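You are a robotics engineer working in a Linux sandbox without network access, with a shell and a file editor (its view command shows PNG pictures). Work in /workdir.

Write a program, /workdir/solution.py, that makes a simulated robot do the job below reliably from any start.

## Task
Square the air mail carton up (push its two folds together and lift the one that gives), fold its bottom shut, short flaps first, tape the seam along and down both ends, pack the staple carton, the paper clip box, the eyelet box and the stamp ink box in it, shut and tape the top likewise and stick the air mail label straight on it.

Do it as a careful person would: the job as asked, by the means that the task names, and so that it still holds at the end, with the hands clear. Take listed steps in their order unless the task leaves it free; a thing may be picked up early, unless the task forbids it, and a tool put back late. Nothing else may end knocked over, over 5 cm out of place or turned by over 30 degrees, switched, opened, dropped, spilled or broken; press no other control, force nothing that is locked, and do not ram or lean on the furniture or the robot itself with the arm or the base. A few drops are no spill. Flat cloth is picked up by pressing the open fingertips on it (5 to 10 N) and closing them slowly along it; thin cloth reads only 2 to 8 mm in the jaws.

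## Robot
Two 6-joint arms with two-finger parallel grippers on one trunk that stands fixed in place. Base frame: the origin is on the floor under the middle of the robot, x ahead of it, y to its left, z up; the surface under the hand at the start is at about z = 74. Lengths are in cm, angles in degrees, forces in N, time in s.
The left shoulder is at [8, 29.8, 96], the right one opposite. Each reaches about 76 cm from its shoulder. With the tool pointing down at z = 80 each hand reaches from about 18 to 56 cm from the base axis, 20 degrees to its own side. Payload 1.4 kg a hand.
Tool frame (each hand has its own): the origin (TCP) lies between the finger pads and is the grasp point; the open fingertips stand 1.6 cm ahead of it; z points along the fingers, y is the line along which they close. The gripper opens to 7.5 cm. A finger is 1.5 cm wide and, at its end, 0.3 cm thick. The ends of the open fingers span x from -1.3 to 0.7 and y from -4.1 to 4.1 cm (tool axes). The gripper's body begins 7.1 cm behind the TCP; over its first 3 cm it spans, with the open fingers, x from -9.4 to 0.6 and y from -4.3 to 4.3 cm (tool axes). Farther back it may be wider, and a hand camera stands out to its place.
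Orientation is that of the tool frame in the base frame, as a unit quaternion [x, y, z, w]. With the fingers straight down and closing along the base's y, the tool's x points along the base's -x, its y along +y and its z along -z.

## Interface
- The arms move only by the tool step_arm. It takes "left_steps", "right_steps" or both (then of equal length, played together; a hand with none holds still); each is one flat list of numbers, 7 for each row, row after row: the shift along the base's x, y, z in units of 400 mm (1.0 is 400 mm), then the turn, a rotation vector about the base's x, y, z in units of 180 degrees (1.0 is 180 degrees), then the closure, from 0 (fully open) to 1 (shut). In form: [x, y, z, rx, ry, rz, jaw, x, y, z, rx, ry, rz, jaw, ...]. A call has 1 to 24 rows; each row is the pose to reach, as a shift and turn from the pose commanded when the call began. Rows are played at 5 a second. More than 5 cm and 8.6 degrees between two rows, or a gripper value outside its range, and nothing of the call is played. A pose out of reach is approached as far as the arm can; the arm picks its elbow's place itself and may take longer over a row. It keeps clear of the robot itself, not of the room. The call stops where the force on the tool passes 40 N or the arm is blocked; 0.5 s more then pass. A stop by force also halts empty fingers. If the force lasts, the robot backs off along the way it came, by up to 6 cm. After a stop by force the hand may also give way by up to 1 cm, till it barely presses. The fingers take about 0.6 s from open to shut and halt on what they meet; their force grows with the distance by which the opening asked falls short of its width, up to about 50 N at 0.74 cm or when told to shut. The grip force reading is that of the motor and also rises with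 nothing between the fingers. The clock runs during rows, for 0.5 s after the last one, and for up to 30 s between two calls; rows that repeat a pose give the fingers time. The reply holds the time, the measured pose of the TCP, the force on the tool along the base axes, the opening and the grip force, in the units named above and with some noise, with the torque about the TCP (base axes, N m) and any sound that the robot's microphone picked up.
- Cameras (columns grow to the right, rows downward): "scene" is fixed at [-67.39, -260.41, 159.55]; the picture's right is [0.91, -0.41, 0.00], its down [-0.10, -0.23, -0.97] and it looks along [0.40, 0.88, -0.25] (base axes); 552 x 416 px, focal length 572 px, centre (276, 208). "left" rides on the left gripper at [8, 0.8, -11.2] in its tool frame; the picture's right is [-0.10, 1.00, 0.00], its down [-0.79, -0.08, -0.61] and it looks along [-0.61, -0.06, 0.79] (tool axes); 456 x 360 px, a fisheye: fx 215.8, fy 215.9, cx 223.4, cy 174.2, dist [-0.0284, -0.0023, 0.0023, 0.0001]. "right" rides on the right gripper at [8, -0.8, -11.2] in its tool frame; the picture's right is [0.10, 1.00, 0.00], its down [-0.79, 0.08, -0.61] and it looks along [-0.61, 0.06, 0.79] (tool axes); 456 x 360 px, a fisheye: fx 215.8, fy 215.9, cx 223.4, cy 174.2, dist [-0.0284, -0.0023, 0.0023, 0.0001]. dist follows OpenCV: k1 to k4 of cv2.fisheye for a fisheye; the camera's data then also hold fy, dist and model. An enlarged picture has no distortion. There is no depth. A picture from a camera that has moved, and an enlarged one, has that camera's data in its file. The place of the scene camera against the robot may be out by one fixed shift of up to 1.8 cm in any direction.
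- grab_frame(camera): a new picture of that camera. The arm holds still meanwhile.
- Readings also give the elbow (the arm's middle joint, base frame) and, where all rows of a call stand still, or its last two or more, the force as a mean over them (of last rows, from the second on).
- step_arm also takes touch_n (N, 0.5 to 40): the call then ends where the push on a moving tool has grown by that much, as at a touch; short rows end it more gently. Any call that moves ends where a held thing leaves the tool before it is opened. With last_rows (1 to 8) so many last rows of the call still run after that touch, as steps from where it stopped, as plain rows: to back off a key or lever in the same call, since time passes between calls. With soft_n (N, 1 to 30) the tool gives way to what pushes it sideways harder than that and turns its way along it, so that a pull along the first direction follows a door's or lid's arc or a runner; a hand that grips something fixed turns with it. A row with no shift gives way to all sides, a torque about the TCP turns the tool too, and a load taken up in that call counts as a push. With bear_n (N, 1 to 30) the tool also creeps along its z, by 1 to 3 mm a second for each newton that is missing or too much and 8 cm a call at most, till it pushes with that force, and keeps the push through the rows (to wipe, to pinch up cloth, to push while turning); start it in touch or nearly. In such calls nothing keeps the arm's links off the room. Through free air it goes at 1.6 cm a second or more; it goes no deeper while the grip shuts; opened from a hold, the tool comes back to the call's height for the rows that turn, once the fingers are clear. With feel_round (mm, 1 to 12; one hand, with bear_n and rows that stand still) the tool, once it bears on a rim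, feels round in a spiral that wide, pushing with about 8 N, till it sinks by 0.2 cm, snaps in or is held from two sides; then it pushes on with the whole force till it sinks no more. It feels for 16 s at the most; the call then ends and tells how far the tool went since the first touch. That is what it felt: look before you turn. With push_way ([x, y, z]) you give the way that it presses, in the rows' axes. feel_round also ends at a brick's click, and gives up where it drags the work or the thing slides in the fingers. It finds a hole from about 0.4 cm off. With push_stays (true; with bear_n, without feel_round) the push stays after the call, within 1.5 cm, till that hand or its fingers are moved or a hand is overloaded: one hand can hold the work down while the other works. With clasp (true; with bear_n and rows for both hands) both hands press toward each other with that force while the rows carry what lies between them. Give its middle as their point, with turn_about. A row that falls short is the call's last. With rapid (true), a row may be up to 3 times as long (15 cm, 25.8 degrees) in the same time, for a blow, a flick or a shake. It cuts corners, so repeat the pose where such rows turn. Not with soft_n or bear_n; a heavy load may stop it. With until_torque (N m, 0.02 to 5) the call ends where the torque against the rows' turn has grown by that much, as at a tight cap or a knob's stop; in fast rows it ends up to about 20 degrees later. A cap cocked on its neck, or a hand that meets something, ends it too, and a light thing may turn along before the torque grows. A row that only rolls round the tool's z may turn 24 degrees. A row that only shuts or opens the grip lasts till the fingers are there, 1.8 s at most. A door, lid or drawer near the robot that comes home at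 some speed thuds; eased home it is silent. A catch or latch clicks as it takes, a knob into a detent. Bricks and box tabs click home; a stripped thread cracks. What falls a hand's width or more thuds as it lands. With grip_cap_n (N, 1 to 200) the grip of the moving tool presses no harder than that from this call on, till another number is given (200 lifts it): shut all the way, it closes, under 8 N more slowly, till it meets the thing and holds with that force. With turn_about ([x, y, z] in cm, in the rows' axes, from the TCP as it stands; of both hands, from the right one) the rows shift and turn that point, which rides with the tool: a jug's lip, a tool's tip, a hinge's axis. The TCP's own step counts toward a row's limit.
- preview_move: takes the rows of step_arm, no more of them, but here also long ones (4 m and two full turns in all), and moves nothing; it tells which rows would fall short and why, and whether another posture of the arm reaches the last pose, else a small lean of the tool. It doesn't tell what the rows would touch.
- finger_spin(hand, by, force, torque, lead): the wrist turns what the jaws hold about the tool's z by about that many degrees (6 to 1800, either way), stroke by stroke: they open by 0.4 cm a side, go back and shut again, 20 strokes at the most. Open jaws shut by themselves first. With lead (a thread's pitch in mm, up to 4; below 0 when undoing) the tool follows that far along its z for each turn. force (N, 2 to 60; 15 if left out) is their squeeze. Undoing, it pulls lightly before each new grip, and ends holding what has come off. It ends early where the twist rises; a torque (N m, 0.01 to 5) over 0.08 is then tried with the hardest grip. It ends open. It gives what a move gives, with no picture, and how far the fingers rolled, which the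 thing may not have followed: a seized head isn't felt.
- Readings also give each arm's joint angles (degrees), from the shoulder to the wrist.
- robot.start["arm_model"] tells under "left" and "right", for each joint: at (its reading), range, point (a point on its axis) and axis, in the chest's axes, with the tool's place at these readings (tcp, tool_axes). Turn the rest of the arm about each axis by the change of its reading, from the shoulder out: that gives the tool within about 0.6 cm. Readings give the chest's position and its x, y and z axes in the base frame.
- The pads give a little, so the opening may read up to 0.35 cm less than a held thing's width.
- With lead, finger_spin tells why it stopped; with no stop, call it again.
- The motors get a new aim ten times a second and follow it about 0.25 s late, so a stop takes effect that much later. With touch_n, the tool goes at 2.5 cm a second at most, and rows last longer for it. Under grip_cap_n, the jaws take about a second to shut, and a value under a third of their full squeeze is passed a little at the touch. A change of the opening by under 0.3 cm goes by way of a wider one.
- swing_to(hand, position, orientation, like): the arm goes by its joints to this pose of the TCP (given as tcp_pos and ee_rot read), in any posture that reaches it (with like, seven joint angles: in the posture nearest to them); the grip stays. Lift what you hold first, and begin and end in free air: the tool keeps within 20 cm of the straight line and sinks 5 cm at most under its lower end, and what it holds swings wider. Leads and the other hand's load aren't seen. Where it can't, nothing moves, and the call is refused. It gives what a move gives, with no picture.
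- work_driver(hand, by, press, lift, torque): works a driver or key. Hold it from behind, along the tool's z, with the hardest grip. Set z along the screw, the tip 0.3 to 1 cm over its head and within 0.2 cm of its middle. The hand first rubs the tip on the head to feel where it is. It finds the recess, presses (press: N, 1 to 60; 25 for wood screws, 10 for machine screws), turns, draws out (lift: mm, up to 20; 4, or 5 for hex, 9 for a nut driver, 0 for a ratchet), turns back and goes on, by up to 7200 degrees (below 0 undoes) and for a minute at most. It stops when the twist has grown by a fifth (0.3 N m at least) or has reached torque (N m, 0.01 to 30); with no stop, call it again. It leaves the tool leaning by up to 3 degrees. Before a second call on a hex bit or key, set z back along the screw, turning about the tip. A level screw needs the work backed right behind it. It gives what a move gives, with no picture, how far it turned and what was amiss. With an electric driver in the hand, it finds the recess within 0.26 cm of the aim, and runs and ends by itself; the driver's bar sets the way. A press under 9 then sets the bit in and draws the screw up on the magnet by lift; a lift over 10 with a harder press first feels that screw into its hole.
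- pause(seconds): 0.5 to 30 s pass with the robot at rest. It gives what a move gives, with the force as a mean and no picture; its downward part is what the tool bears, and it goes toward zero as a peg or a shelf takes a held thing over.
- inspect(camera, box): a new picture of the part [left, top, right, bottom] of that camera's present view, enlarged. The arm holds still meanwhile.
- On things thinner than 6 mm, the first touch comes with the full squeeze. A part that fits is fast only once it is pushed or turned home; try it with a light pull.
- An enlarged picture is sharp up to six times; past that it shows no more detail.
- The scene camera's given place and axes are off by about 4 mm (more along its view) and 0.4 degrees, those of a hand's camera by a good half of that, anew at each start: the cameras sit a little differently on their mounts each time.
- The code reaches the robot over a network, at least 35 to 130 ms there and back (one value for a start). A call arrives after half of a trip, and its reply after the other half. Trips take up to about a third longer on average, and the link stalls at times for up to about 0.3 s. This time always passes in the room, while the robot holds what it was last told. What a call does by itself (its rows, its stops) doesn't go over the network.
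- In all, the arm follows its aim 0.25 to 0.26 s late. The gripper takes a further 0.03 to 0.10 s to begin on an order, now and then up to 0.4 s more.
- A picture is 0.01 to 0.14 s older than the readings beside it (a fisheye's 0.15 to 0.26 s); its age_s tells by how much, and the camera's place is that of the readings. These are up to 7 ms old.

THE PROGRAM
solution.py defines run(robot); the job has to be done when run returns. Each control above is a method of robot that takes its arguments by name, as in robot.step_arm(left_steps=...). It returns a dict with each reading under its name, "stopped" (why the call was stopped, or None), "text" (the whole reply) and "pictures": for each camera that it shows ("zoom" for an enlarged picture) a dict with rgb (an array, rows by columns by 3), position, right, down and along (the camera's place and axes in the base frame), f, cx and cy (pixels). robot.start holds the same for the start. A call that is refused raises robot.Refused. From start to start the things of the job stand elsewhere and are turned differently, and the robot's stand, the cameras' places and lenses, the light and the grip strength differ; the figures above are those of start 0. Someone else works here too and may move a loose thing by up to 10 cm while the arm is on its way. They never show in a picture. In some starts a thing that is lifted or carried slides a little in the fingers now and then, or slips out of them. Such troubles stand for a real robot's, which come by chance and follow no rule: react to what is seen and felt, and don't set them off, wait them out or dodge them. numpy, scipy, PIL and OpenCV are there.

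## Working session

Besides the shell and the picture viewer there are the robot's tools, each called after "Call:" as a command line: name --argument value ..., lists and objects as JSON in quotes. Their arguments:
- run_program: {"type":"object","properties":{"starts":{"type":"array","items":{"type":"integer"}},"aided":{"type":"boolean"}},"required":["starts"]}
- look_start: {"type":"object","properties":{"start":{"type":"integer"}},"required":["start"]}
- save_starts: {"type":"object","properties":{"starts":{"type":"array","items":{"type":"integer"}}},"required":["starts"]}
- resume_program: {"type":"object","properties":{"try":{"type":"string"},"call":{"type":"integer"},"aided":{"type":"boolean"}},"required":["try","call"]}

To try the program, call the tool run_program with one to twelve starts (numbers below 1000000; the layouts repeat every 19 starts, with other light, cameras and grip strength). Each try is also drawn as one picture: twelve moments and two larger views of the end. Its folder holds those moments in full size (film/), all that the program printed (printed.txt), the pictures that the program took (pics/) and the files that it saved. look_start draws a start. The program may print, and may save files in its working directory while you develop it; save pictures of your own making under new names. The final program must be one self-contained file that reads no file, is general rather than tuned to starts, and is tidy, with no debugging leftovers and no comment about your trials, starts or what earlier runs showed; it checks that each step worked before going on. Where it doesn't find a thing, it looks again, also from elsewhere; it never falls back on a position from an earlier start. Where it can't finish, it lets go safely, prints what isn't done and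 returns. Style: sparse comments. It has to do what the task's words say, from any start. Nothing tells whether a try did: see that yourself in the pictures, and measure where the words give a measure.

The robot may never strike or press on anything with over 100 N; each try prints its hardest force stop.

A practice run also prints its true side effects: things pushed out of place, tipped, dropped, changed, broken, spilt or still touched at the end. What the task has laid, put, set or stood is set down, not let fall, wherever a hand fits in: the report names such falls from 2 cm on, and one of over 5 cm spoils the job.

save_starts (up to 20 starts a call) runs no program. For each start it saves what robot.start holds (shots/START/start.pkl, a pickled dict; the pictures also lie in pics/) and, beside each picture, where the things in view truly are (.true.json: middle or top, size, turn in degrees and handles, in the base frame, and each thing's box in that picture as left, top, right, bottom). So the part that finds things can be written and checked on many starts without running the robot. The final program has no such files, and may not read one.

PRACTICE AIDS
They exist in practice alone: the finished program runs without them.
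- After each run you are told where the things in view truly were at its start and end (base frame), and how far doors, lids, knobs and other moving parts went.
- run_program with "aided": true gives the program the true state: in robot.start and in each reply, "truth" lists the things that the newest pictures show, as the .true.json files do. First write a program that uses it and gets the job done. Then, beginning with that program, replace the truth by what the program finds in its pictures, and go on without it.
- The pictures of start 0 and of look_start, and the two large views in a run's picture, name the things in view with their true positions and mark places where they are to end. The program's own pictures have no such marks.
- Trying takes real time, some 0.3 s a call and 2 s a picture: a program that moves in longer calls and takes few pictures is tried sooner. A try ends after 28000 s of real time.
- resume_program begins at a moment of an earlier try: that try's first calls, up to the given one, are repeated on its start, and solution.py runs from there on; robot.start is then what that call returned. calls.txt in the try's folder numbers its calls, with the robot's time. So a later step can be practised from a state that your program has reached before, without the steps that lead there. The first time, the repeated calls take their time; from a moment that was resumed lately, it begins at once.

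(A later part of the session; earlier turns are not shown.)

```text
truly, at the end (base frame, cm): air mail carton middle [50.2, 0.6, 79.2], turned -102.0 degrees; air mail label middle [45.7, 1.5, 84.5], turned -13.0 degrees; blue tape gun middle [29.7, -26.7, 76.9], turned 10.0 degrees; label feeder middle [46.0, -40.0, 77.7], turned -90.0 degrees; air mail carton left top flap middle [44.8, 8.8, 83.8], turned to 92.6 degrees (shut 90.0, open 0.0); air mail carton left wall middle [45.4, 12.3, 79.2], turned to 87.4 degrees (shut 90.0, open 0.0); air mail carton right wall middle [40.8, -8.6, 79.2], turned to 87.4 degrees (shut 90.0, open 0.0); air mail carton right top flap middle [41.4, -5.1, 83.8], turned to 91.3 degrees (shut 90.0, open 0.0); air mail carton back top flap middle [39.5, 2.3, 84.3], turned to 90.0 degrees (shut 90.0, open 0.0); air mail carton back wall middle [36.0, 3.1, 79.2], turned to 92.6 degrees (shut 90.0, open 0.0); air mail carton front top flap middle [46.7, 1.4, 84.3], turned to 90.4 degrees (shut 90.0, open 0.0)
truly, parts that move: air mail carton back wall turns from 90 (shut) to 0 (open) degrees: 178 at the start, 45 to 178 on the way, 92.6 at the end; air mail carton back top flap turns from 90 (shut) to 0 (open) degrees: 0 at the start, -11.1 to 90.4 on the way, 90 at the end; air mail carton back bottom flap turns from 90 (shut) to 0 (open) degrees: 0 at the start, 0 to 90.4 on the way, 90 at the end; air mail carton front top flap turns from 90 (shut) to 0 (open) degrees: 0 at the start, -9.6 to 90.4 on the way, 90.4 at the end; air mail carton left wall turns from 90 (shut) to 0 (open) degrees: 2 at the start, 2 to 135 on the way, 87.4 at the end; air mail carton left top flap turns from 90 (shut) to 0 (open) degrees: 0 at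 the start, -0.9 to 153.7 on the way, 92.6 at the end; air mail carton front bottom flap turns from 90 (shut) to 0 (open) degrees: 0 at the start, 0 to 90.4 on the way, 90 at the end; air mail carton left bottom flap turns from 90 (shut) to 0 (open) degrees: 0 at the start, 0 to 154.3 on the way, 89.7 at the end
The carton is packed, taped and labelled.

start 192: the program ran to its end; ended at 927 s after 483 calls; force stops 0; side effects: none; picture: runs/062_start192/film.png
truly, at the start (base frame, cm): air mail carton middle [46.5, 9.7, 74.2], turned -44.0 degrees; staple carton middle [38.7, 27.3, 75.5], turned 158.0 degrees; air mail carton inside top [43.3, 6.5, 81.3], turned -44.0 degrees; paper clip box middle [44.6, 41.4, 75.2], turned 88.0 degrees; eyelet box middle [53.0, 29.4, 75.4], turned -172.0 degrees; stamp ink box middle [67.6, 33.5, 75.7], turned 0.0 degrees; air mail label middle [49.5, -43.1, 81.5], turned -82.0 degrees; air mail carton left bottom flap middle [38.2, 6.2, 74.8], turned to 0.0 degrees (shut 90.0, open 0.0); air mail carton front bottom flap middle [40.4, 3.5, 74.2], turned to 0.0 degrees (shut 90.0, open 0.0); air mail carton left wall middle [43.9, 12.1, 74.8], turned to 2.0 degrees (shut 90.0, open 0.0); air mail carton left top flap middle [49.7, 18.0, 74.8], turned to 0.0 degrees (shut 90.0, open 0.0); air mail carton back bottom flap middle [50.4, -6.3, 75.1], turned to 0.0 degrees (shut 90.0, open 0.0); air mail carton front top flap middle [52.5, 15.8, 74.2], turned to 0.0 degrees (shut 90.0, open 0.0); air mail carton right bottom flap middle [53.2, -8.5, 74.4], turned to -0.0 degrees (shut 90.0, open 0.0); air mail carton back wall middle [56.4, -0.1, 75.1], turned to 178.0 degrees (shut 90.0, open 0.0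); blue tape gun middle [53.4, -24.6, 76.9], turned 11.0 degrees
truly, at the end (base frame, cm): air mail carton middle [50.0, 0.5, 79.2], turned -103.0 degrees; air mail label middle [45.4, 1.3, 84.5], turned -13.0 degrees; label feeder middle [52.0, -42.8, 77.7], turned -82.0 degrees; air mail carton left top flap middle [44.6, 8.7, 83.8], turned to 91.6 degrees (shut 90.0, open 0.0); air mail carton left wall middle [45.2, 12.2, 79.2], turned to 87.2 degrees (shut 90.0, open 0.0); air mail carton right wall middle [40.6, -8.6, 79.2], turned to 87.2 degrees (shut 90.0, open 0.0); air mail carton right top flap middle [41.2, -5.1, 83.9], turned to 91.0 degrees (shut 90.0, open 0.0); blue tape gun middle [53.5, -24.4, 76.9], turned 11.0 degrees; air mail carton back top flap middle [39.3, 2.3, 84.3], turned to 89.9 degrees (shut 90.0, open 0.0); air mail carton back wall middle [35.8, 3.0, 79.2], turned to 92.8 degrees (shut 90.0, open 0.0); air mail carton front top flap middle [46.5, 1.3, 84.3], turned to 90.3 degrees (shut 90.0, open 0.0)
truly, parts that move: air mail carton left bottom flap turns from 90 (shut) to 0 (open) degrees: 0 at the start, 0 to 152.1 on the way, 89.7 at the end; air mail carton front bottom flap turns from 90 (shut) to 0 (open) degrees: 0 at the start, 0 to 90.4 on the way, 90 at the end; air mail carton left wall turns from 90 (shut) to 0 (open) degrees: 2 at the start, 2 to 135 on the way, 87.2 at the end; air mail carton left top flap turns from 90 (shut) to 0 (open) degrees: 0 at the start, 0 to 151.8 on the way, 91.6 at the end; air mail carton back bottom flap turns from 90 (shut) to 0 (open) degrees: 0 at the start, 0 to 90.4 on the way, 90 at the end; air mail carton front top flap turns from 90 (shut) to 0 (open) degrees: 0 at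 the start, -8.3 to 90.4 on the way, 90.3 at the end; air mail carton right bottom flap turns from 90 (shut) to 0 (open) degrees: -0 at the start, -0 to 151.7 on the way, 89.7 at the end; air mail carton back wall turns from 90 (shut) to 0 (open) degrees: 178 at the start, 45 to 178 on the way, 92.8 at the end
The carton is packed, taped and labelled.

start 193: the program ran to its end; ended at 908 s after 494 calls; force stops 0; side effects: none; picture: runs/062_start193/film.png
truly, at the start (base frame, cm): staple carton middle [55.9, 44.6, 75.5], turned -71.0 degrees; air mail carton inside top [51.3, 5.8, 81.3], turned -138.0 degrees; paper clip box middle [34.8, 41.2, 75.2], turned -31.0 degrees; eyelet box middle [31.6, 26.9, 75.4], turned 94.0 degrees; stamp ink box middle [63.4, 28.2, 75.7], turned -180.0 degrees; air mail label middle [58.5, -50.0, 81.5], turned -90.0 degrees; air mail carton right bottom flap middle [35.7, -3.0, 74.4], turned to -0.0 degrees (shut 90.0, open 0.0); air mail carton back bottom flap middle [38.1, -0.4, 75.1], turned to 0.0 degrees (shut 90.0, open 0.0); air mail carton right wall middle [41.2, -9.2, 74.4], turned to 2.0 degrees (shut 90.0, open 0.0); air mail carton back wall middle [43.8, -6.9, 75.1], turned to 178.0 degrees (shut 90.0, open 0.0); air mail carton right top flap middle [46.7, -15.3, 74.4], turned to -0.0 degrees (shut 90.0, open 0.0); air mail carton back top flap middle [49.6, -13.3, 75.1], turned to 0.0 degrees (shut 90.0, open 0.0); air mail carton front bottom flap middle [48.5, 8.9, 74.2], turned to 0.0 degrees (shut 90.0, open 0.0); air mail carton left bottom flap middle [51.4, 10.9, 74.8], turned to 0.0 degrees (shut 90.0, open 0.0); air mail carton left wall middle [56.9, 4.8, 74.8], turned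 to 2.0 degrees (shut 90.0, open 0.0); air mail carton front top flap middle [60.0, -4.0, 74.2], turned to 0.0 degrees (shut 90.0, open 0.0)
truly, at the end (base frame, cm): air mail carton middle [50.1, 0.6, 79.2], turned -102.0 degrees; air mail label middle [45.4, 0.8, 84.5], turned -12.0 degrees; blue tape gun middle [44.8, -36.8, 76.9], turned 9.0 degrees; air mail carton left top flap middle [44.6, 8.7, 83.7], turned to 92.8 degrees (shut 90.0, open 0.0); air mail carton left wall middle [45.2, 12.3, 79.2], turned to 87.3 degrees (shut 90.0, open 0.0); air mail carton right wall middle [40.8, -8.7, 79.2], turned to 87.3 degrees (shut 90.0, open 0.0); air mail carton right top flap middle [41.4, -5.1, 83.9], turned to 90.8 degrees (shut 90.0, open 0.0); air mail carton back top flap middle [39.4, 2.2, 84.3], turned to 90.0 degrees (shut 90.0, open 0.0); air mail carton back wall middle [35.9, 3.0, 79.2], turned to 92.7 degrees (shut 90.0, open 0.0); label feeder middle [61.1, -50.0, 77.7], turned -90.0 degrees; air mail carton front top flap middle [46.6, 1.4, 84.3], turned to 90.3 degrees (shut 90.0, open 0.0)
truly, parts that move: air mail carton right bottom flap turns from 90 (shut) to 0 (open) degrees: -0 at the start, -0 to 150.7 on the way, 89.7 at the end; air mail carton back bottom flap turns from 90 (shut) to 0 (open) degrees: 0 at the start, 0 to 90.4 on the way, 90 at the end; air mail carton right wall turns from 90 (shut) to 0 (open) degrees: 2 at the start, 2 to 135 on the way, 87.3 at the end; air mail carton back wall turns from 90 (shut) to 0 (open) degrees: 178 at the start, 45 to 178 on the way, 92.7 at the end; air mail carton right top flap turns from 90 (shut) to 0 (open) degrees: -0 at the start, -1.6 to 150.7 on the way, 90.8 at the end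; air mail carton back top flap turns from 90 (shut) to 0 (open) degrees: 0 at the start, -10.7 to 90.4 on the way, 90 at the end; air mail carton front bottom flap turns from 90 (shut) to 0 (open) degrees: 0 at the start, 0 to 90.4 on the way, 90 at the end; air mail carton left bottom flap turns from 90 (shut) to 0 (open) degrees: 0 at the start, 0 to 152.4 on the way, 89.7 at the end
The carton is packed, taped and labelled.

start 194: the program ran to its end; ended at 875 s after 451 calls; force stops 0; side effects: none; picture: runs/062_start194/film.png
truly, at the start (base frame, cm): air mail carton middle [40.0, 17.0, 74.2], turned -90.0 degrees; staple carton middle [28.8, 49.4, 75.5], turned -51.0 degrees; air mail carton inside top [35.5, 17.0, 81.3], turned -90.0 degrees; paper clip box middle [38.0, 52.9, 75.2], turned 113.0 degrees; eyelet box middle [51.8, 34.5, 75.4], turned 41.0 degrees; stamp ink box middle [52.1, 46.6, 75.7], turned -137.0 degrees; air mail label middle [53.5, -35.0, 81.5], turned -90.0 degrees; air mail carton back bottom flap middle [31.4, 3.0, 75.1], turned to 0.0 degrees (shut 90.0, open 0.0); air mail carton back wall middle [40.0, 3.0, 75.1], turned to 178.0 degrees (shut 90.0, open 0.0); air mail carton front bottom flap middle [31.4, 17.0, 74.2], turned to 0.0 degrees (shut 90.0, open 0.0); air mail carton left bottom flap middle [31.8, 20.5, 74.8], turned to 0.0 degrees (shut 90.0, open 0.0); air mail carton back top flap middle [48.6, 3.0, 75.1], turned to 0.0 degrees (shut 90.0, open 0.0); air mail carton left wall middle [40.0, 20.5, 74.8], turned to 2.0 degrees (shut 90.0, open 0.0); blue tape gun middle [39.9, -21.6, 76.9], turned 10.0 degrees; air mail carton front top flap middle [48.6, 17.0, 74.2], turned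 to 0.0 degrees (shut 90.0, open 0.0); air mail carton left top flap middle [48.2, 20.5, 74.8], turned to 0.0 degrees (shut 90.0, open 0.0)
truly, at the end (base frame, cm): air mail carton middle [50.0, 1.2, 79.2], turned -113.0 degrees; air mail label middle [45.1, 2.1, 84.5], turned -23.0 degrees; blue tape gun middle [39.8, -21.7, 76.9], turned 10.0 degrees; air mail carton left top flap middle [46.2, 10.2, 83.8], turned to 91.5 degrees (shut 90.0, open 0.0); label feeder middle [56.1, -35.0, 77.7], turned -90.0 degrees; air mail carton left wall middle [47.4, 13.5, 79.2], turned to 87.3 degrees (shut 90.0, open 0.0); air mail carton back top flap middle [39.9, 4.8, 84.3], turned to 89.9 degrees (shut 90.0, open 0.0); air mail carton back wall middle [36.6, 6.2, 79.2], turned to 92.7 degrees (shut 90.0, open 0.0); air mail carton right wall middle [39.2, -6.2, 79.2], turned to 87.3 degrees (shut 90.0, open 0.0); air mail carton right top flap middle [40.4, -2.8, 83.9], turned to 90.0 degrees (shut 90.0, open 0.0); air mail carton front top flap middle [46.8, 2.6, 84.3], turned to 90.3 degrees (shut 90.0, open 0.0)
truly, parts that move: air mail carton back bottom flap turns from 90 (shut) to 0 (open) degrees: 0 at the start, 0 to 90.4 on the way, 90 at the end; air mail carton back wall turns from 90 (shut) to 0 (open) degrees: 178 at the start, 45 to 178 on the way, 92.7 at the end; air mail carton front bottom flap turns from 90 (shut) to 0 (open) degrees: 0 at the start, 0 to 90.4 on the way, 90 at the end; air mail carton left bottom flap turns from 90 (shut) to 0 (open) degrees: 0 at the start, 0 to 153.1 on the way, 89.7 at the end; air mail carton back top flap turns from 90 (shut) to 0 (open) degrees: 0 at the start, -10.5 to 90.4 on the way, 89.9 at the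 end; air mail carton left wall turns from 90 (shut) to 0 (open) degrees: 2 at the start, 2 to 135 on the way, 87.3 at the end; air mail carton front top flap turns from 90 (shut) to 0 (open) degrees: 0 at the start, -7.5 to 90.4 on the way, 90.3 at the end; air mail carton left top flap turns from 90 (shut) to 0 (open) degrees: 0 at the start, 0 to 152 on the way, 91.5 at the end
The carton is packed, taped and labelled.

start 195: the program ran to its end; ended at 877 s after 469 calls; force stops 0; side effects: none; picture: runs/062_start195/film.png
truly, at the start (base frame, cm): air mail carton middle [35.2, 8.9, 74.2], turned -31.0 degrees; staple carton middle [46.1, 36.9, 75.5], turned 96.0 degrees; air mail carton inside top [32.9, 5.1, 81.3], turned -31.0 degrees; paper clip box middle [24.1, 38.2, 75.2], turned -6.0 degrees; eyelet box middle [47.2, 23.6, 75.4], turned 83.0 degrees; stamp ink box middle [37.8, 45.5, 75.7], turned -73.0 degrees; air mail label middle [57.9, -26.3, 81.5], turned -107.0 degrees; air mail carton left bottom flap middle [27.9, 3.7, 74.8], turned to 0.0 degrees (shut 90.0, open 0.0); air mail carton front bottom flap middle [30.7, 1.5, 74.2], turned to 0.0 degrees (shut 90.0, open 0.0); air mail carton left wall middle [32.2, 10.7, 74.8], turned to 2.0 degrees (shut 90.0, open 0.0); air mail carton back bottom flap middle [42.6, -5.8, 75.1], turned to 0.0 degrees (shut 90.0, open 0.0); air mail carton left top flap middle [36.5, 17.7, 74.8], turned to 0.0 degrees (shut 90.0, open 0.0); air mail carton back wall middle [47.1, 1.6, 75.1], turned to 178.0 degrees (shut 90.0, open 0.0); air mail carton front top flap middle [39.7, 16.2, 74.2], turned to 0.0 degrees (shut 90.0, open 0.0); blue tape gun middle [35.0, -21.8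, 76.9], turned 26.0 degrees; air mail carton back top flap middle [51.6, 8.9, 75.1], turned to 0.0 degrees (shut 90.0, open 0.0)
truly, at the end (base frame, cm): air mail carton middle [49.9, -0.9, 79.2], turned -113.0 degrees; air mail label middle [45.6, 0.0, 84.5], turned -22.0 degrees; blue tape gun middle [34.9, -21.8, 76.9], turned 26.0 degrees; air mail carton left top flap middle [46.0, 8.1, 83.8], turned to 92.5 degrees (shut 90.0, open 0.0); air mail carton right wall middle [39.1, -8.3, 79.2], turned to 87.7 degrees (shut 90.0, open 0.0); air mail carton left wall middle [47.2, 11.5, 79.2], turned to 87.7 degrees (shut 90.0, open 0.0); air mail carton right top flap middle [40.3, -4.9, 83.8], turned to 91.3 degrees (shut 90.0, open 0.0); air mail carton back top flap middle [39.7, 2.7, 84.3], turned to 90.0 degrees (shut 90.0, open 0.0); air mail carton back wall middle [36.4, 4.1, 79.2], turned to 92.3 degrees (shut 90.0, open 0.0); label feeder middle [60.4, -27.0, 77.7], turned -107.0 degrees; air mail carton front top flap middle [46.6, 0.5, 84.3], turned to 90.4 degrees (shut 90.0, open 0.0)
truly, parts that move: air mail carton left bottom flap turns from 90 (shut) to 0 (open) degrees: 0 at the start, 0 to 154.6 on the way, 89.7 at the end; air mail carton front bottom flap turns from 90 (shut) to 0 (open) degrees: 0 at the start, 0 to 90.5 on the way, 90 at the end; air mail carton left wall turns from 90 (shut) to 0 (open) degrees: 2 at the start, 2 to 135 on the way, 87.7 at the end; air mail carton back bottom flap turns from 90 (shut) to 0 (open) degrees: 0 at the start, 0 to 90.4 on the way, 90 at the end; air mail carton left top flap turns from 90 (shut) to 0 (open) degrees: 0 at the start, 0 to 153.6 on the way, 92.5 at the end; air mail carton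 back wall turns from 90 (shut) to 0 (open) degrees: 178 at the start, 45 to 178 on the way, 92.3 at the end; air mail carton front top flap turns from 90 (shut) to 0 (open) degrees: 0 at the start, -8.1 to 90.4 on the way, 90.4 at the end; air mail carton back top flap turns from 90 (shut) to 0 (open) degrees: 0 at the start, -11.1 to 90.4 on the way, 90 at the end
The carton is packed, taped and labelled.

start 196: the program ran to its end; ended at 856 s after 461 calls; force stops 0; side effects: none; picture: runs/062_start196/film.png
truly, at the start (base frame, cm): air mail carton middle [32.2, 3.7, 74.2], turned -94.0 degrees; staple carton middle [33.9, 25.0, 75.5], turned 38.0 degrees; air mail carton inside top [27.7, 4.1, 81.3], turned -94.0 degrees; paper clip box middle [60.2, 35.9, 75.2], turned -121.0 degrees; eyelet box middle [28.7, 34.5, 75.4], turned 102.0 degrees; stamp ink box middle [46.0, 52.0, 75.7], turned -17.0 degrees; air mail label middle [57.0, -41.1, 81.5], turned -102.0 degrees; air mail carton back wall middle [31.1, -10.2, 75.1], turned to 178.0 degrees (shut 90.0, open 0.0); air mail carton back bottom flap middle [22.5, -9.6, 75.1], turned to 0.0 degrees (shut 90.0, open 0.0); air mail carton front bottom flap middle [23.6, 4.4, 74.2], turned to 0.0 degrees (shut 90.0, open 0.0); air mail carton left bottom flap middle [24.2, 7.8, 74.8], turned to 0.0 degrees (shut 90.0, open 0.0); air mail carton left wall middle [32.4, 7.2, 74.8], turned to 2.0 degrees (shut 90.0, open 0.0); air mail carton back top flap middle [39.8, -10.9, 75.1], turned to 0.0 degrees (shut 90.0, open 0.0); air mail carton front top flap middle [40.8, 3.1, 74.2], turned to 0.0 degrees (shut 90.0, open 0.0); air mail carton left top flap middle [40.7,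 6.6, 74.8], turned to 0.0 degrees (shut 90.0, open 0.0); blue tape gun middle [34.1, -30.4, 76.9], turned 15.0 degrees
truly, at the end (base frame, cm): air mail carton middle [43.2, 1.7, 79.2], turned -92.0 degrees; air mail label middle [38.6, 2.0, 84.5], turned -2.0 degrees; blue tape gun middle [34.0, -30.2, 76.9], turned 15.0 degrees; air mail carton left wall middle [36.4, 12.4, 79.2], turned to 87.4 degrees (shut 90.0, open 0.0); air mail carton left top flap middle [36.4, 8.8, 83.7], turned to 92.8 degrees (shut 90.0, open 0.0); air mail carton right wall middle [35.5, -9.0, 79.2], turned to 87.4 degrees (shut 90.0, open 0.0); air mail carton right top flap middle [35.5, -5.4, 83.8], turned to 92.1 degrees (shut 90.0, open 0.0); air mail carton back top flap middle [32.3, 1.6, 84.3], turned to 90.0 degrees (shut 90.0, open 0.0); label feeder middle [59.5, -41.6, 77.7], turned -102.0 degrees; air mail carton front top flap middle [39.6, 1.9, 84.3], turned to 90.4 degrees (shut 90.0, open 0.0); air mail carton back wall middle [28.8, 1.7, 79.2], turned to 92.6 degrees (shut 90.0, open 0.0)
truly, parts that move: air mail carton back wall turns from 90 (shut) to 0 (open) degrees: 178 at the start, 45 to 178 on the way, 92.6 at the end; air mail carton back bottom flap turns from 90 (shut) to 0 (open) degrees: 0 at the start, 0 to 90.4 on the way, 90 at the end; air mail carton front bottom flap turns from 90 (shut) to 0 (open) degrees: 0 at the start, 0 to 90.4 on the way, 90 at the end; air mail carton left bottom flap turns from 90 (shut) to 0 (open) degrees: 0 at the start, 0 to 150.4 on the way, 89.7 at the end; air mail carton left wall turns from 90 (shut) to 0 (open) degrees: 2 at the start, 2 to 135 on the way, 87.4 at the end; air mail carton back top flap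 turns from 90 (shut) to 0 (open) degrees: 0 at the start, -9.4 to 90.4 on the way, 90 at the end; air mail carton front top flap turns from 90 (shut) to 0 (open) degrees: 0 at the start, -13.9 to 90.4 on the way, 90.4 at the end; air mail carton left top flap turns from 90 (shut) to 0 (open) degrees: 0 at the start, 0 to 154.2 on the way, 92.8 at the end
The carton is packed, taped and labelled.

start 197: the program ran to its end; ended at 894 s after 495 calls; force stops 0; side effects: none; picture: runs/062_start197/film.png
truly, at the start (base frame, cm): air mail carton middle [30.6, 7.4, 74.2], turned -72.0 degrees; staple carton middle [29.7, 23.6, 75.5], turned -3.0 degrees; air mail carton inside top [26.4, 6.0, 81.3], turned -72.0 degrees; paper clip box middle [55.7, 38.8, 75.2], turned 129.0 degrees; eyelet box middle [45.7, 25.7, 75.4], turned 149.0 degrees; stamp ink box middle [43.5, 36.2, 75.7], turned -28.0 degrees; air mail label middle [58.0, -39.7, 81.5], turned -103.0 degrees; air mail carton back bottom flap middle [26.8, -8.5, 75.1], turned to 0.0 degrees (shut 90.0, open 0.0); air mail carton back wall middle [35.0, -5.8, 75.1], turned to 178.0 degrees (shut 90.0, open 0.0); air mail carton front bottom flap middle [22.4, 4.7, 74.2], turned to 0.0 degrees (shut 90.0, open 0.0); air mail carton right bottom flap middle [28.3, -11.8, 74.4], turned to -0.0 degrees (shut 90.0, open 0.0); air mail carton left bottom flap middle [21.7, 8.2, 74.8], turned to 0.0 degrees (shut 90.0, open 0.0); air mail carton left wall middle [29.5, 10.8, 74.8], turned to 2.0 degrees (shut 90.0, open 0.0); air mail carton back top flap middle [43.2, -3.1, 75.1], turned to 0.0 degrees (shut 90.0, open 0.0); air mail carton right top flap middle [43.9, -6.6,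 74.4], turned to -0.0 degrees (shut 90.0, open 0.0); air mail carton front top flap middle [38.8, 10.1, 74.2], turned to 0.0 degrees (shut 90.0, open 0.0)
truly, at the end (base frame, cm): air mail carton middle [49.8, -0.3, 79.2], turned -113.0 degrees; air mail label middle [45.8, 1.1, 84.5], turned -25.0 degrees; blue tape gun middle [34.2, -27.3, 76.9], turned 11.0 degrees; air mail carton left top flap middle [45.9, 8.7, 83.7], turned to 93.8 degrees (shut 90.0, open 0.0); air mail carton right wall middle [38.9, -7.7, 79.2], turned to 87.6 degrees (shut 90.0, open 0.0); air mail carton left wall middle [47.1, 12.0, 79.2], turned to 87.6 degrees (shut 90.0, open 0.0); air mail carton right top flap middle [40.2, -4.4, 83.9], turned to 91.0 degrees (shut 90.0, open 0.0); air mail carton back top flap middle [39.6, 3.3, 84.3], turned to 90.0 degrees (shut 90.0, open 0.0); air mail carton back wall middle [36.3, 4.7, 79.2], turned to 92.4 degrees (shut 90.0, open 0.0); label feeder middle [60.5, -40.3, 77.7], turned -103.0 degrees; air mail carton front top flap middle [46.5, 1.0, 84.3], turned to 90.4 degrees (shut 90.0, open 0.0)
truly, parts that move: air mail carton back bottom flap turns from 90 (shut) to 0 (open) degrees: 0 at the start, 0 to 90.4 on the way, 90 at the end; air mail carton back wall turns from 90 (shut) to 0 (open) degrees: 178 at the start, 45 to 178 on the way, 92.4 at the end; air mail carton front bottom flap turns from 90 (shut) to 0 (open) degrees: 0 at the start, 0 to 90.4 on the way, 90 at the end; air mail carton right bottom flap turns from 90 (shut) to 0 (open) degrees: -0 at the start, -0 to 152.5 on the way, 89.7 at the end; air mail carton left bottom flap turns from 90 (shut) to 0 (open) degrees: 0 at the start, 0 to 152.5 on the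 way, 89.7 at the end; air mail carton left wall turns from 90 (shut) to 0 (open) degrees: 2 at the start, 2 to 135 on the way, 87.6 at the end; air mail carton back top flap turns from 90 (shut) to 0 (open) degrees: 0 at the start, -8.7 to 90.4 on the way, 90 at the end; air mail carton right top flap turns from 90 (shut) to 0 (open) degrees: -0 at the start, -1.5 to 150.8 on the way, 91 at the end
The carton is packed, taped and labelled.

start 198: the program ran to its end; ended at 868 s after 464 calls; force stops 0; side effects: none; picture: runs/062_start198/film.png
truly, at the start (base frame, cm): air mail carton middle [43.6, 17.7, 74.2], turned -72.0 degrees; staple carton middle [42.9, 44.7, 75.5], turned -176.0 degrees; air mail carton inside top [39.4, 16.3, 81.3], turned -72.0 degrees; paper clip box middle [58.4, 34.5, 75.2], turned 3.0 degrees; eyelet box middle [62.9, 20.1, 75.4], turned 20.0 degrees; stamp ink box middle [28.3, 36.3, 75.7], turned 120.0 degrees; air mail label middle [65.6, -40.5, 81.5], turned -56.0 degrees; air mail carton back bottom flap middle [39.9, 1.7, 75.1], turned to 0.0 degrees (shut 90.0, open 0.0); air mail carton right bottom flap middle [41.4, -1.5, 74.4], turned to -0.0 degrees (shut 90.0, open 0.0); air mail carton front bottom flap middle [35.4, 14.9, 74.2], turned to 0.0 degrees (shut 90.0, open 0.0); air mail carton left bottom flap middle [34.7, 18.4, 74.8], turned to 0.0 degrees (shut 90.0, open 0.0); air mail carton back wall middle [48.1, 4.4, 75.1], turned to 178.0 degrees (shut 90.0, open 0.0); air mail carton right wall middle [49.2, 1.0, 74.4], turned to 2.0 degrees (shut 90.0, open 0.0); air mail carton left wall middle [42.5, 21.0, 74.8], turned to 2.0 degrees (shut 90.0, open 0.0); air mail carton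 back top flap middle [56.3, 7.1, 75.1], turned to 0.0 degrees (shut 90.0, open 0.0); air mail carton right top flap middle [57.0, 3.7, 74.4], turned to -0.0 degrees (shut 90.0, open 0.0)
truly, at the end (base frame, cm): air mail carton middle [49.9, 0.3, 79.2], turned -102.0 degrees; air mail label middle [45.1, 0.7, 84.5], turned -12.0 degrees; blue tape gun middle [42.0, -29.5, 76.9], turned -1.0 degrees; air mail carton left top flap middle [44.5, 8.5, 83.8], turned to 92.2 degrees (shut 90.0, open 0.0); air mail carton left wall middle [45.1, 12.0, 79.2], turned to 87.2 degrees (shut 90.0, open 0.0); air mail carton right wall middle [40.6, -8.9, 79.2], turned to 87.2 degrees (shut 90.0, open 0.0); air mail carton right top flap middle [41.2, -5.4, 83.9], turned to 90.7 degrees (shut 90.0, open 0.0); air mail carton back top flap middle [39.3, 2.0, 84.3], turned to 89.9 degrees (shut 90.0, open 0.0); air mail carton back wall middle [35.8, 2.8, 79.2], turned to 92.8 degrees (shut 90.0, open 0.0); air mail carton front top flap middle [46.5, 1.1, 84.3], turned to 90.3 degrees (shut 90.0, open 0.0); label feeder middle [67.7, -39.1, 77.7], turned -56.0 degrees
truly, parts that move: air mail carton back bottom flap turns from 90 (shut) to 0 (open) degrees: 0 at the start, 0 to 90.4 on the way, 90 at the end; air mail carton right bottom flap turns from 90 (shut) to 0 (open) degrees: -0 at the start, -0 to 151.4 on the way, 89.7 at the end; air mail carton front bottom flap turns from 90 (shut) to 0 (open) degrees: 0 at the start, 0 to 90.4 on the way, 90 at the end; air mail carton left bottom flap turns from 90 (shut) to 0 (open) degrees: 0 at the start, 0 to 155.1 on the way, 89.7 at the end; air mail carton back wall turns from 90 (shut) to 0 (open) degrees: 178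 at the start, 45 to 178 on the way, 92.8 at the end; air mail carton right wall turns from 90 (shut) to 0 (open) degrees: 2 at the start, 2 to 135 on the way, 87.2 at the end; air mail carton left wall turns from 90 (shut) to 0 (open) degrees: 2 at the start, 2 to 135 on the way, 87.2 at the end; air mail carton back top flap turns from 90 (shut) to 0 (open) degrees: 0 at the start, -11.2 to 90.4 on the way, 89.9 at the end
The carton is packed, taped and labelled.

start 199: the program ran to its end; ended at 950 s after 515 calls; force stops 0; side effects: none; picture: runs/062_start199/film.png
truly, at the start (base frame, cm): air mail carton middle [47.9, 2.1, 74.2], turned -77.0 degrees; staple carton middle [45.9, 19.0, 75.5], turned 29.0 degrees; air mail carton inside top [43.5, 1.1, 81.3], turned -77.0 degrees; paper clip box middle [61.3, 25.3, 75.2], turned -172.0 degrees; eyelet box middle [73.9, 23.0, 75.4], turned 3.0 degrees; stamp ink box middle [49.0, 47.8, 75.7], turned 71.0 degrees; air mail label middle [76.5, -45.4, 81.5], turned -125.0 degrees; air mail carton back bottom flap middle [42.8, -13.5, 75.1], turned to 0.0 degrees (shut 90.0, open 0.0); air mail carton right bottom flap middle [43.9, -16.8, 74.4], turned to -0.0 degrees (shut 90.0, open 0.0); air mail carton front bottom flap middle [39.5, 0.1, 74.2], turned to 0.0 degrees (shut 90.0, open 0.0); air mail carton left bottom flap middle [39.0, 3.6, 74.8], turned to 0.0 degrees (shut 90.0, open 0.0); air mail carton back wall middle [51.1, -11.5, 75.1], turned to 178.0 degrees (shut 90.0, open 0.0); air mail carton left wall middle [47.1, 5.5, 74.8], turned to 2.0 degrees (shut 90.0, open 0.0); air mail carton right wall middle [52.0, -14.9, 74.4], turned to 2.0 degrees (shut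 90.0, open 0.0); air mail carton left top flap middle [55.1, 7.5, 74.8], turned to 0.0 degrees (shut 90.0, open 0.0); air mail carton back top flap middle [59.5, -9.5, 75.1], turned to 0.0 degrees (shut 90.0, open 0.0)
truly, at the end (base frame, cm): air mail carton middle [51.1, 0.5, 79.2], turned -102.0 degrees; air mail label middle [46.8, 0.9, 84.5], turned -13.0 degrees; air mail carton left top flap middle [45.7, 8.7, 83.9], turned to 90.8 degrees (shut 90.0, open 0.0); air mail carton left wall middle [46.3, 12.2, 79.2], turned to 87.4 degrees (shut 90.0, open 0.0); blue tape gun middle [53.5, -40.9, 76.9], turned 0.0 degrees; air mail carton right wall middle [41.7, -8.7, 79.2], turned to 87.4 degrees (shut 90.0, open 0.0); air mail carton right top flap middle [42.3, -5.2, 83.9], turned to 90.9 degrees (shut 90.0, open 0.0); air mail carton back top flap middle [40.4, 2.2, 84.3], turned to 90.0 degrees (shut 90.0, open 0.0); air mail carton back wall middle [36.9, 3.0, 79.2], turned to 92.6 degrees (shut 90.0, open 0.0); air mail carton front top flap middle [47.6, 1.3, 84.3], turned to 90.3 degrees (shut 90.0, open 0.0)
truly, parts that move: air mail carton back bottom flap turns from 90 (shut) to 0 (open) degrees: 0 at the start, 0 to 90.4 on the way, 90 at the end; air mail carton right bottom flap turns from 90 (shut) to 0 (open) degrees: -0 at the start, -0 to 151 on the way, 89.7 at the end; air mail carton front bottom flap turns from 90 (shut) to 0 (open) degrees: 0 at the start, 0 to 90.4 on the way, 90 at the end; air mail carton left bottom flap turns from 90 (shut) to 0 (open) degrees: 0 at the start, 0 to 151.3 on the way, 89.7 at the end; air mail carton back wall turns from 90 (shut) to 0 (open) degrees: 178 at the start, 45 to 178 on the way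, 92.6 at the end; air mail carton left wall turns from 90 (shut) to 0 (open) degrees: 2 at the start, 2 to 135 on the way, 87.4 at the end; air mail carton right wall turns from 90 (shut) to 0 (open) degrees: 2 at the start, 2 to 135 on the way, 87.4 at the end; air mail carton left top flap turns from 90 (shut) to 0 (open) degrees: 0 at the start, -1.5 to 150.9 on the way, 90.8 at the end
The carton is packed, taped and labelled.
```

```bash
cd /workdir; ls runs | tail -15; cmp solution.py dev/final_v2.py && echo same; ls runs/062_start188; grep -n -i -E "stop|thud|left the tool" runs/062_start188/calls.txt | head -30
```

```text
061_start185
061_start186
061_start187
062_start188
062_start189
062_start190
062_start191
062_start192
062_start193
062_start194
062_start195
062_start196
062_start197
062_start198
062_start199
same
calls.txt
film
film.png
pics
printed.txt
solution.py
```

```bash
cd /workdir; for d in runs/062_*; do echo "== $d"; cat $d/printed.txt | head -20; done; head -20 runs/062_start188/calls.txt
```

```text
== runs/062_start188
The carton is packed, taped and labelled.
== runs/062_start189
The carton is packed, taped and labelled.
== runs/062_start190
The carton is packed, taped and labelled.
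== runs/062_start191
The carton is packed, taped and labelled.
== runs/062_start192
The carton is packed, taped and labelled.
== runs/062_start193
The carton is packed, taped and labelled.
== runs/062_start194
The carton is packed, taped and labelled.
== runs/062_start195
The carton is packed, taped and labelled.
== runs/062_start196
The carton is packed, taped and labelled.
== runs/062_start197
The carton is packed, taped and labelled.
== runs/062_start198
The carton is packed, taped and labelled.
== runs/062_start199
The carton is packed, taped and labelled.
1 1.9 s step_arm
2 2.0 s grab_frame
3 2.1 s grab_frame
4 3.8 s step_arm
5 3.8 s grab_frame
6 3.9 s grab_frame
7 6.9 s step_arm
8 7.0 s grab_frame
9 7.0 s grab_frame
10 9.6 s step_arm
11 9.6 s grab_frame
12 9.7 s grab_frame
13 14.0 s step_arm
14 17.6 s step_arm
15 17.6 s grab_frame
16 17.7 s grab_frame
17 20.7 s step_arm
18 20.8 s grab_frame
19 20.9 s grab_frame
20 24.8 s step_arm
```

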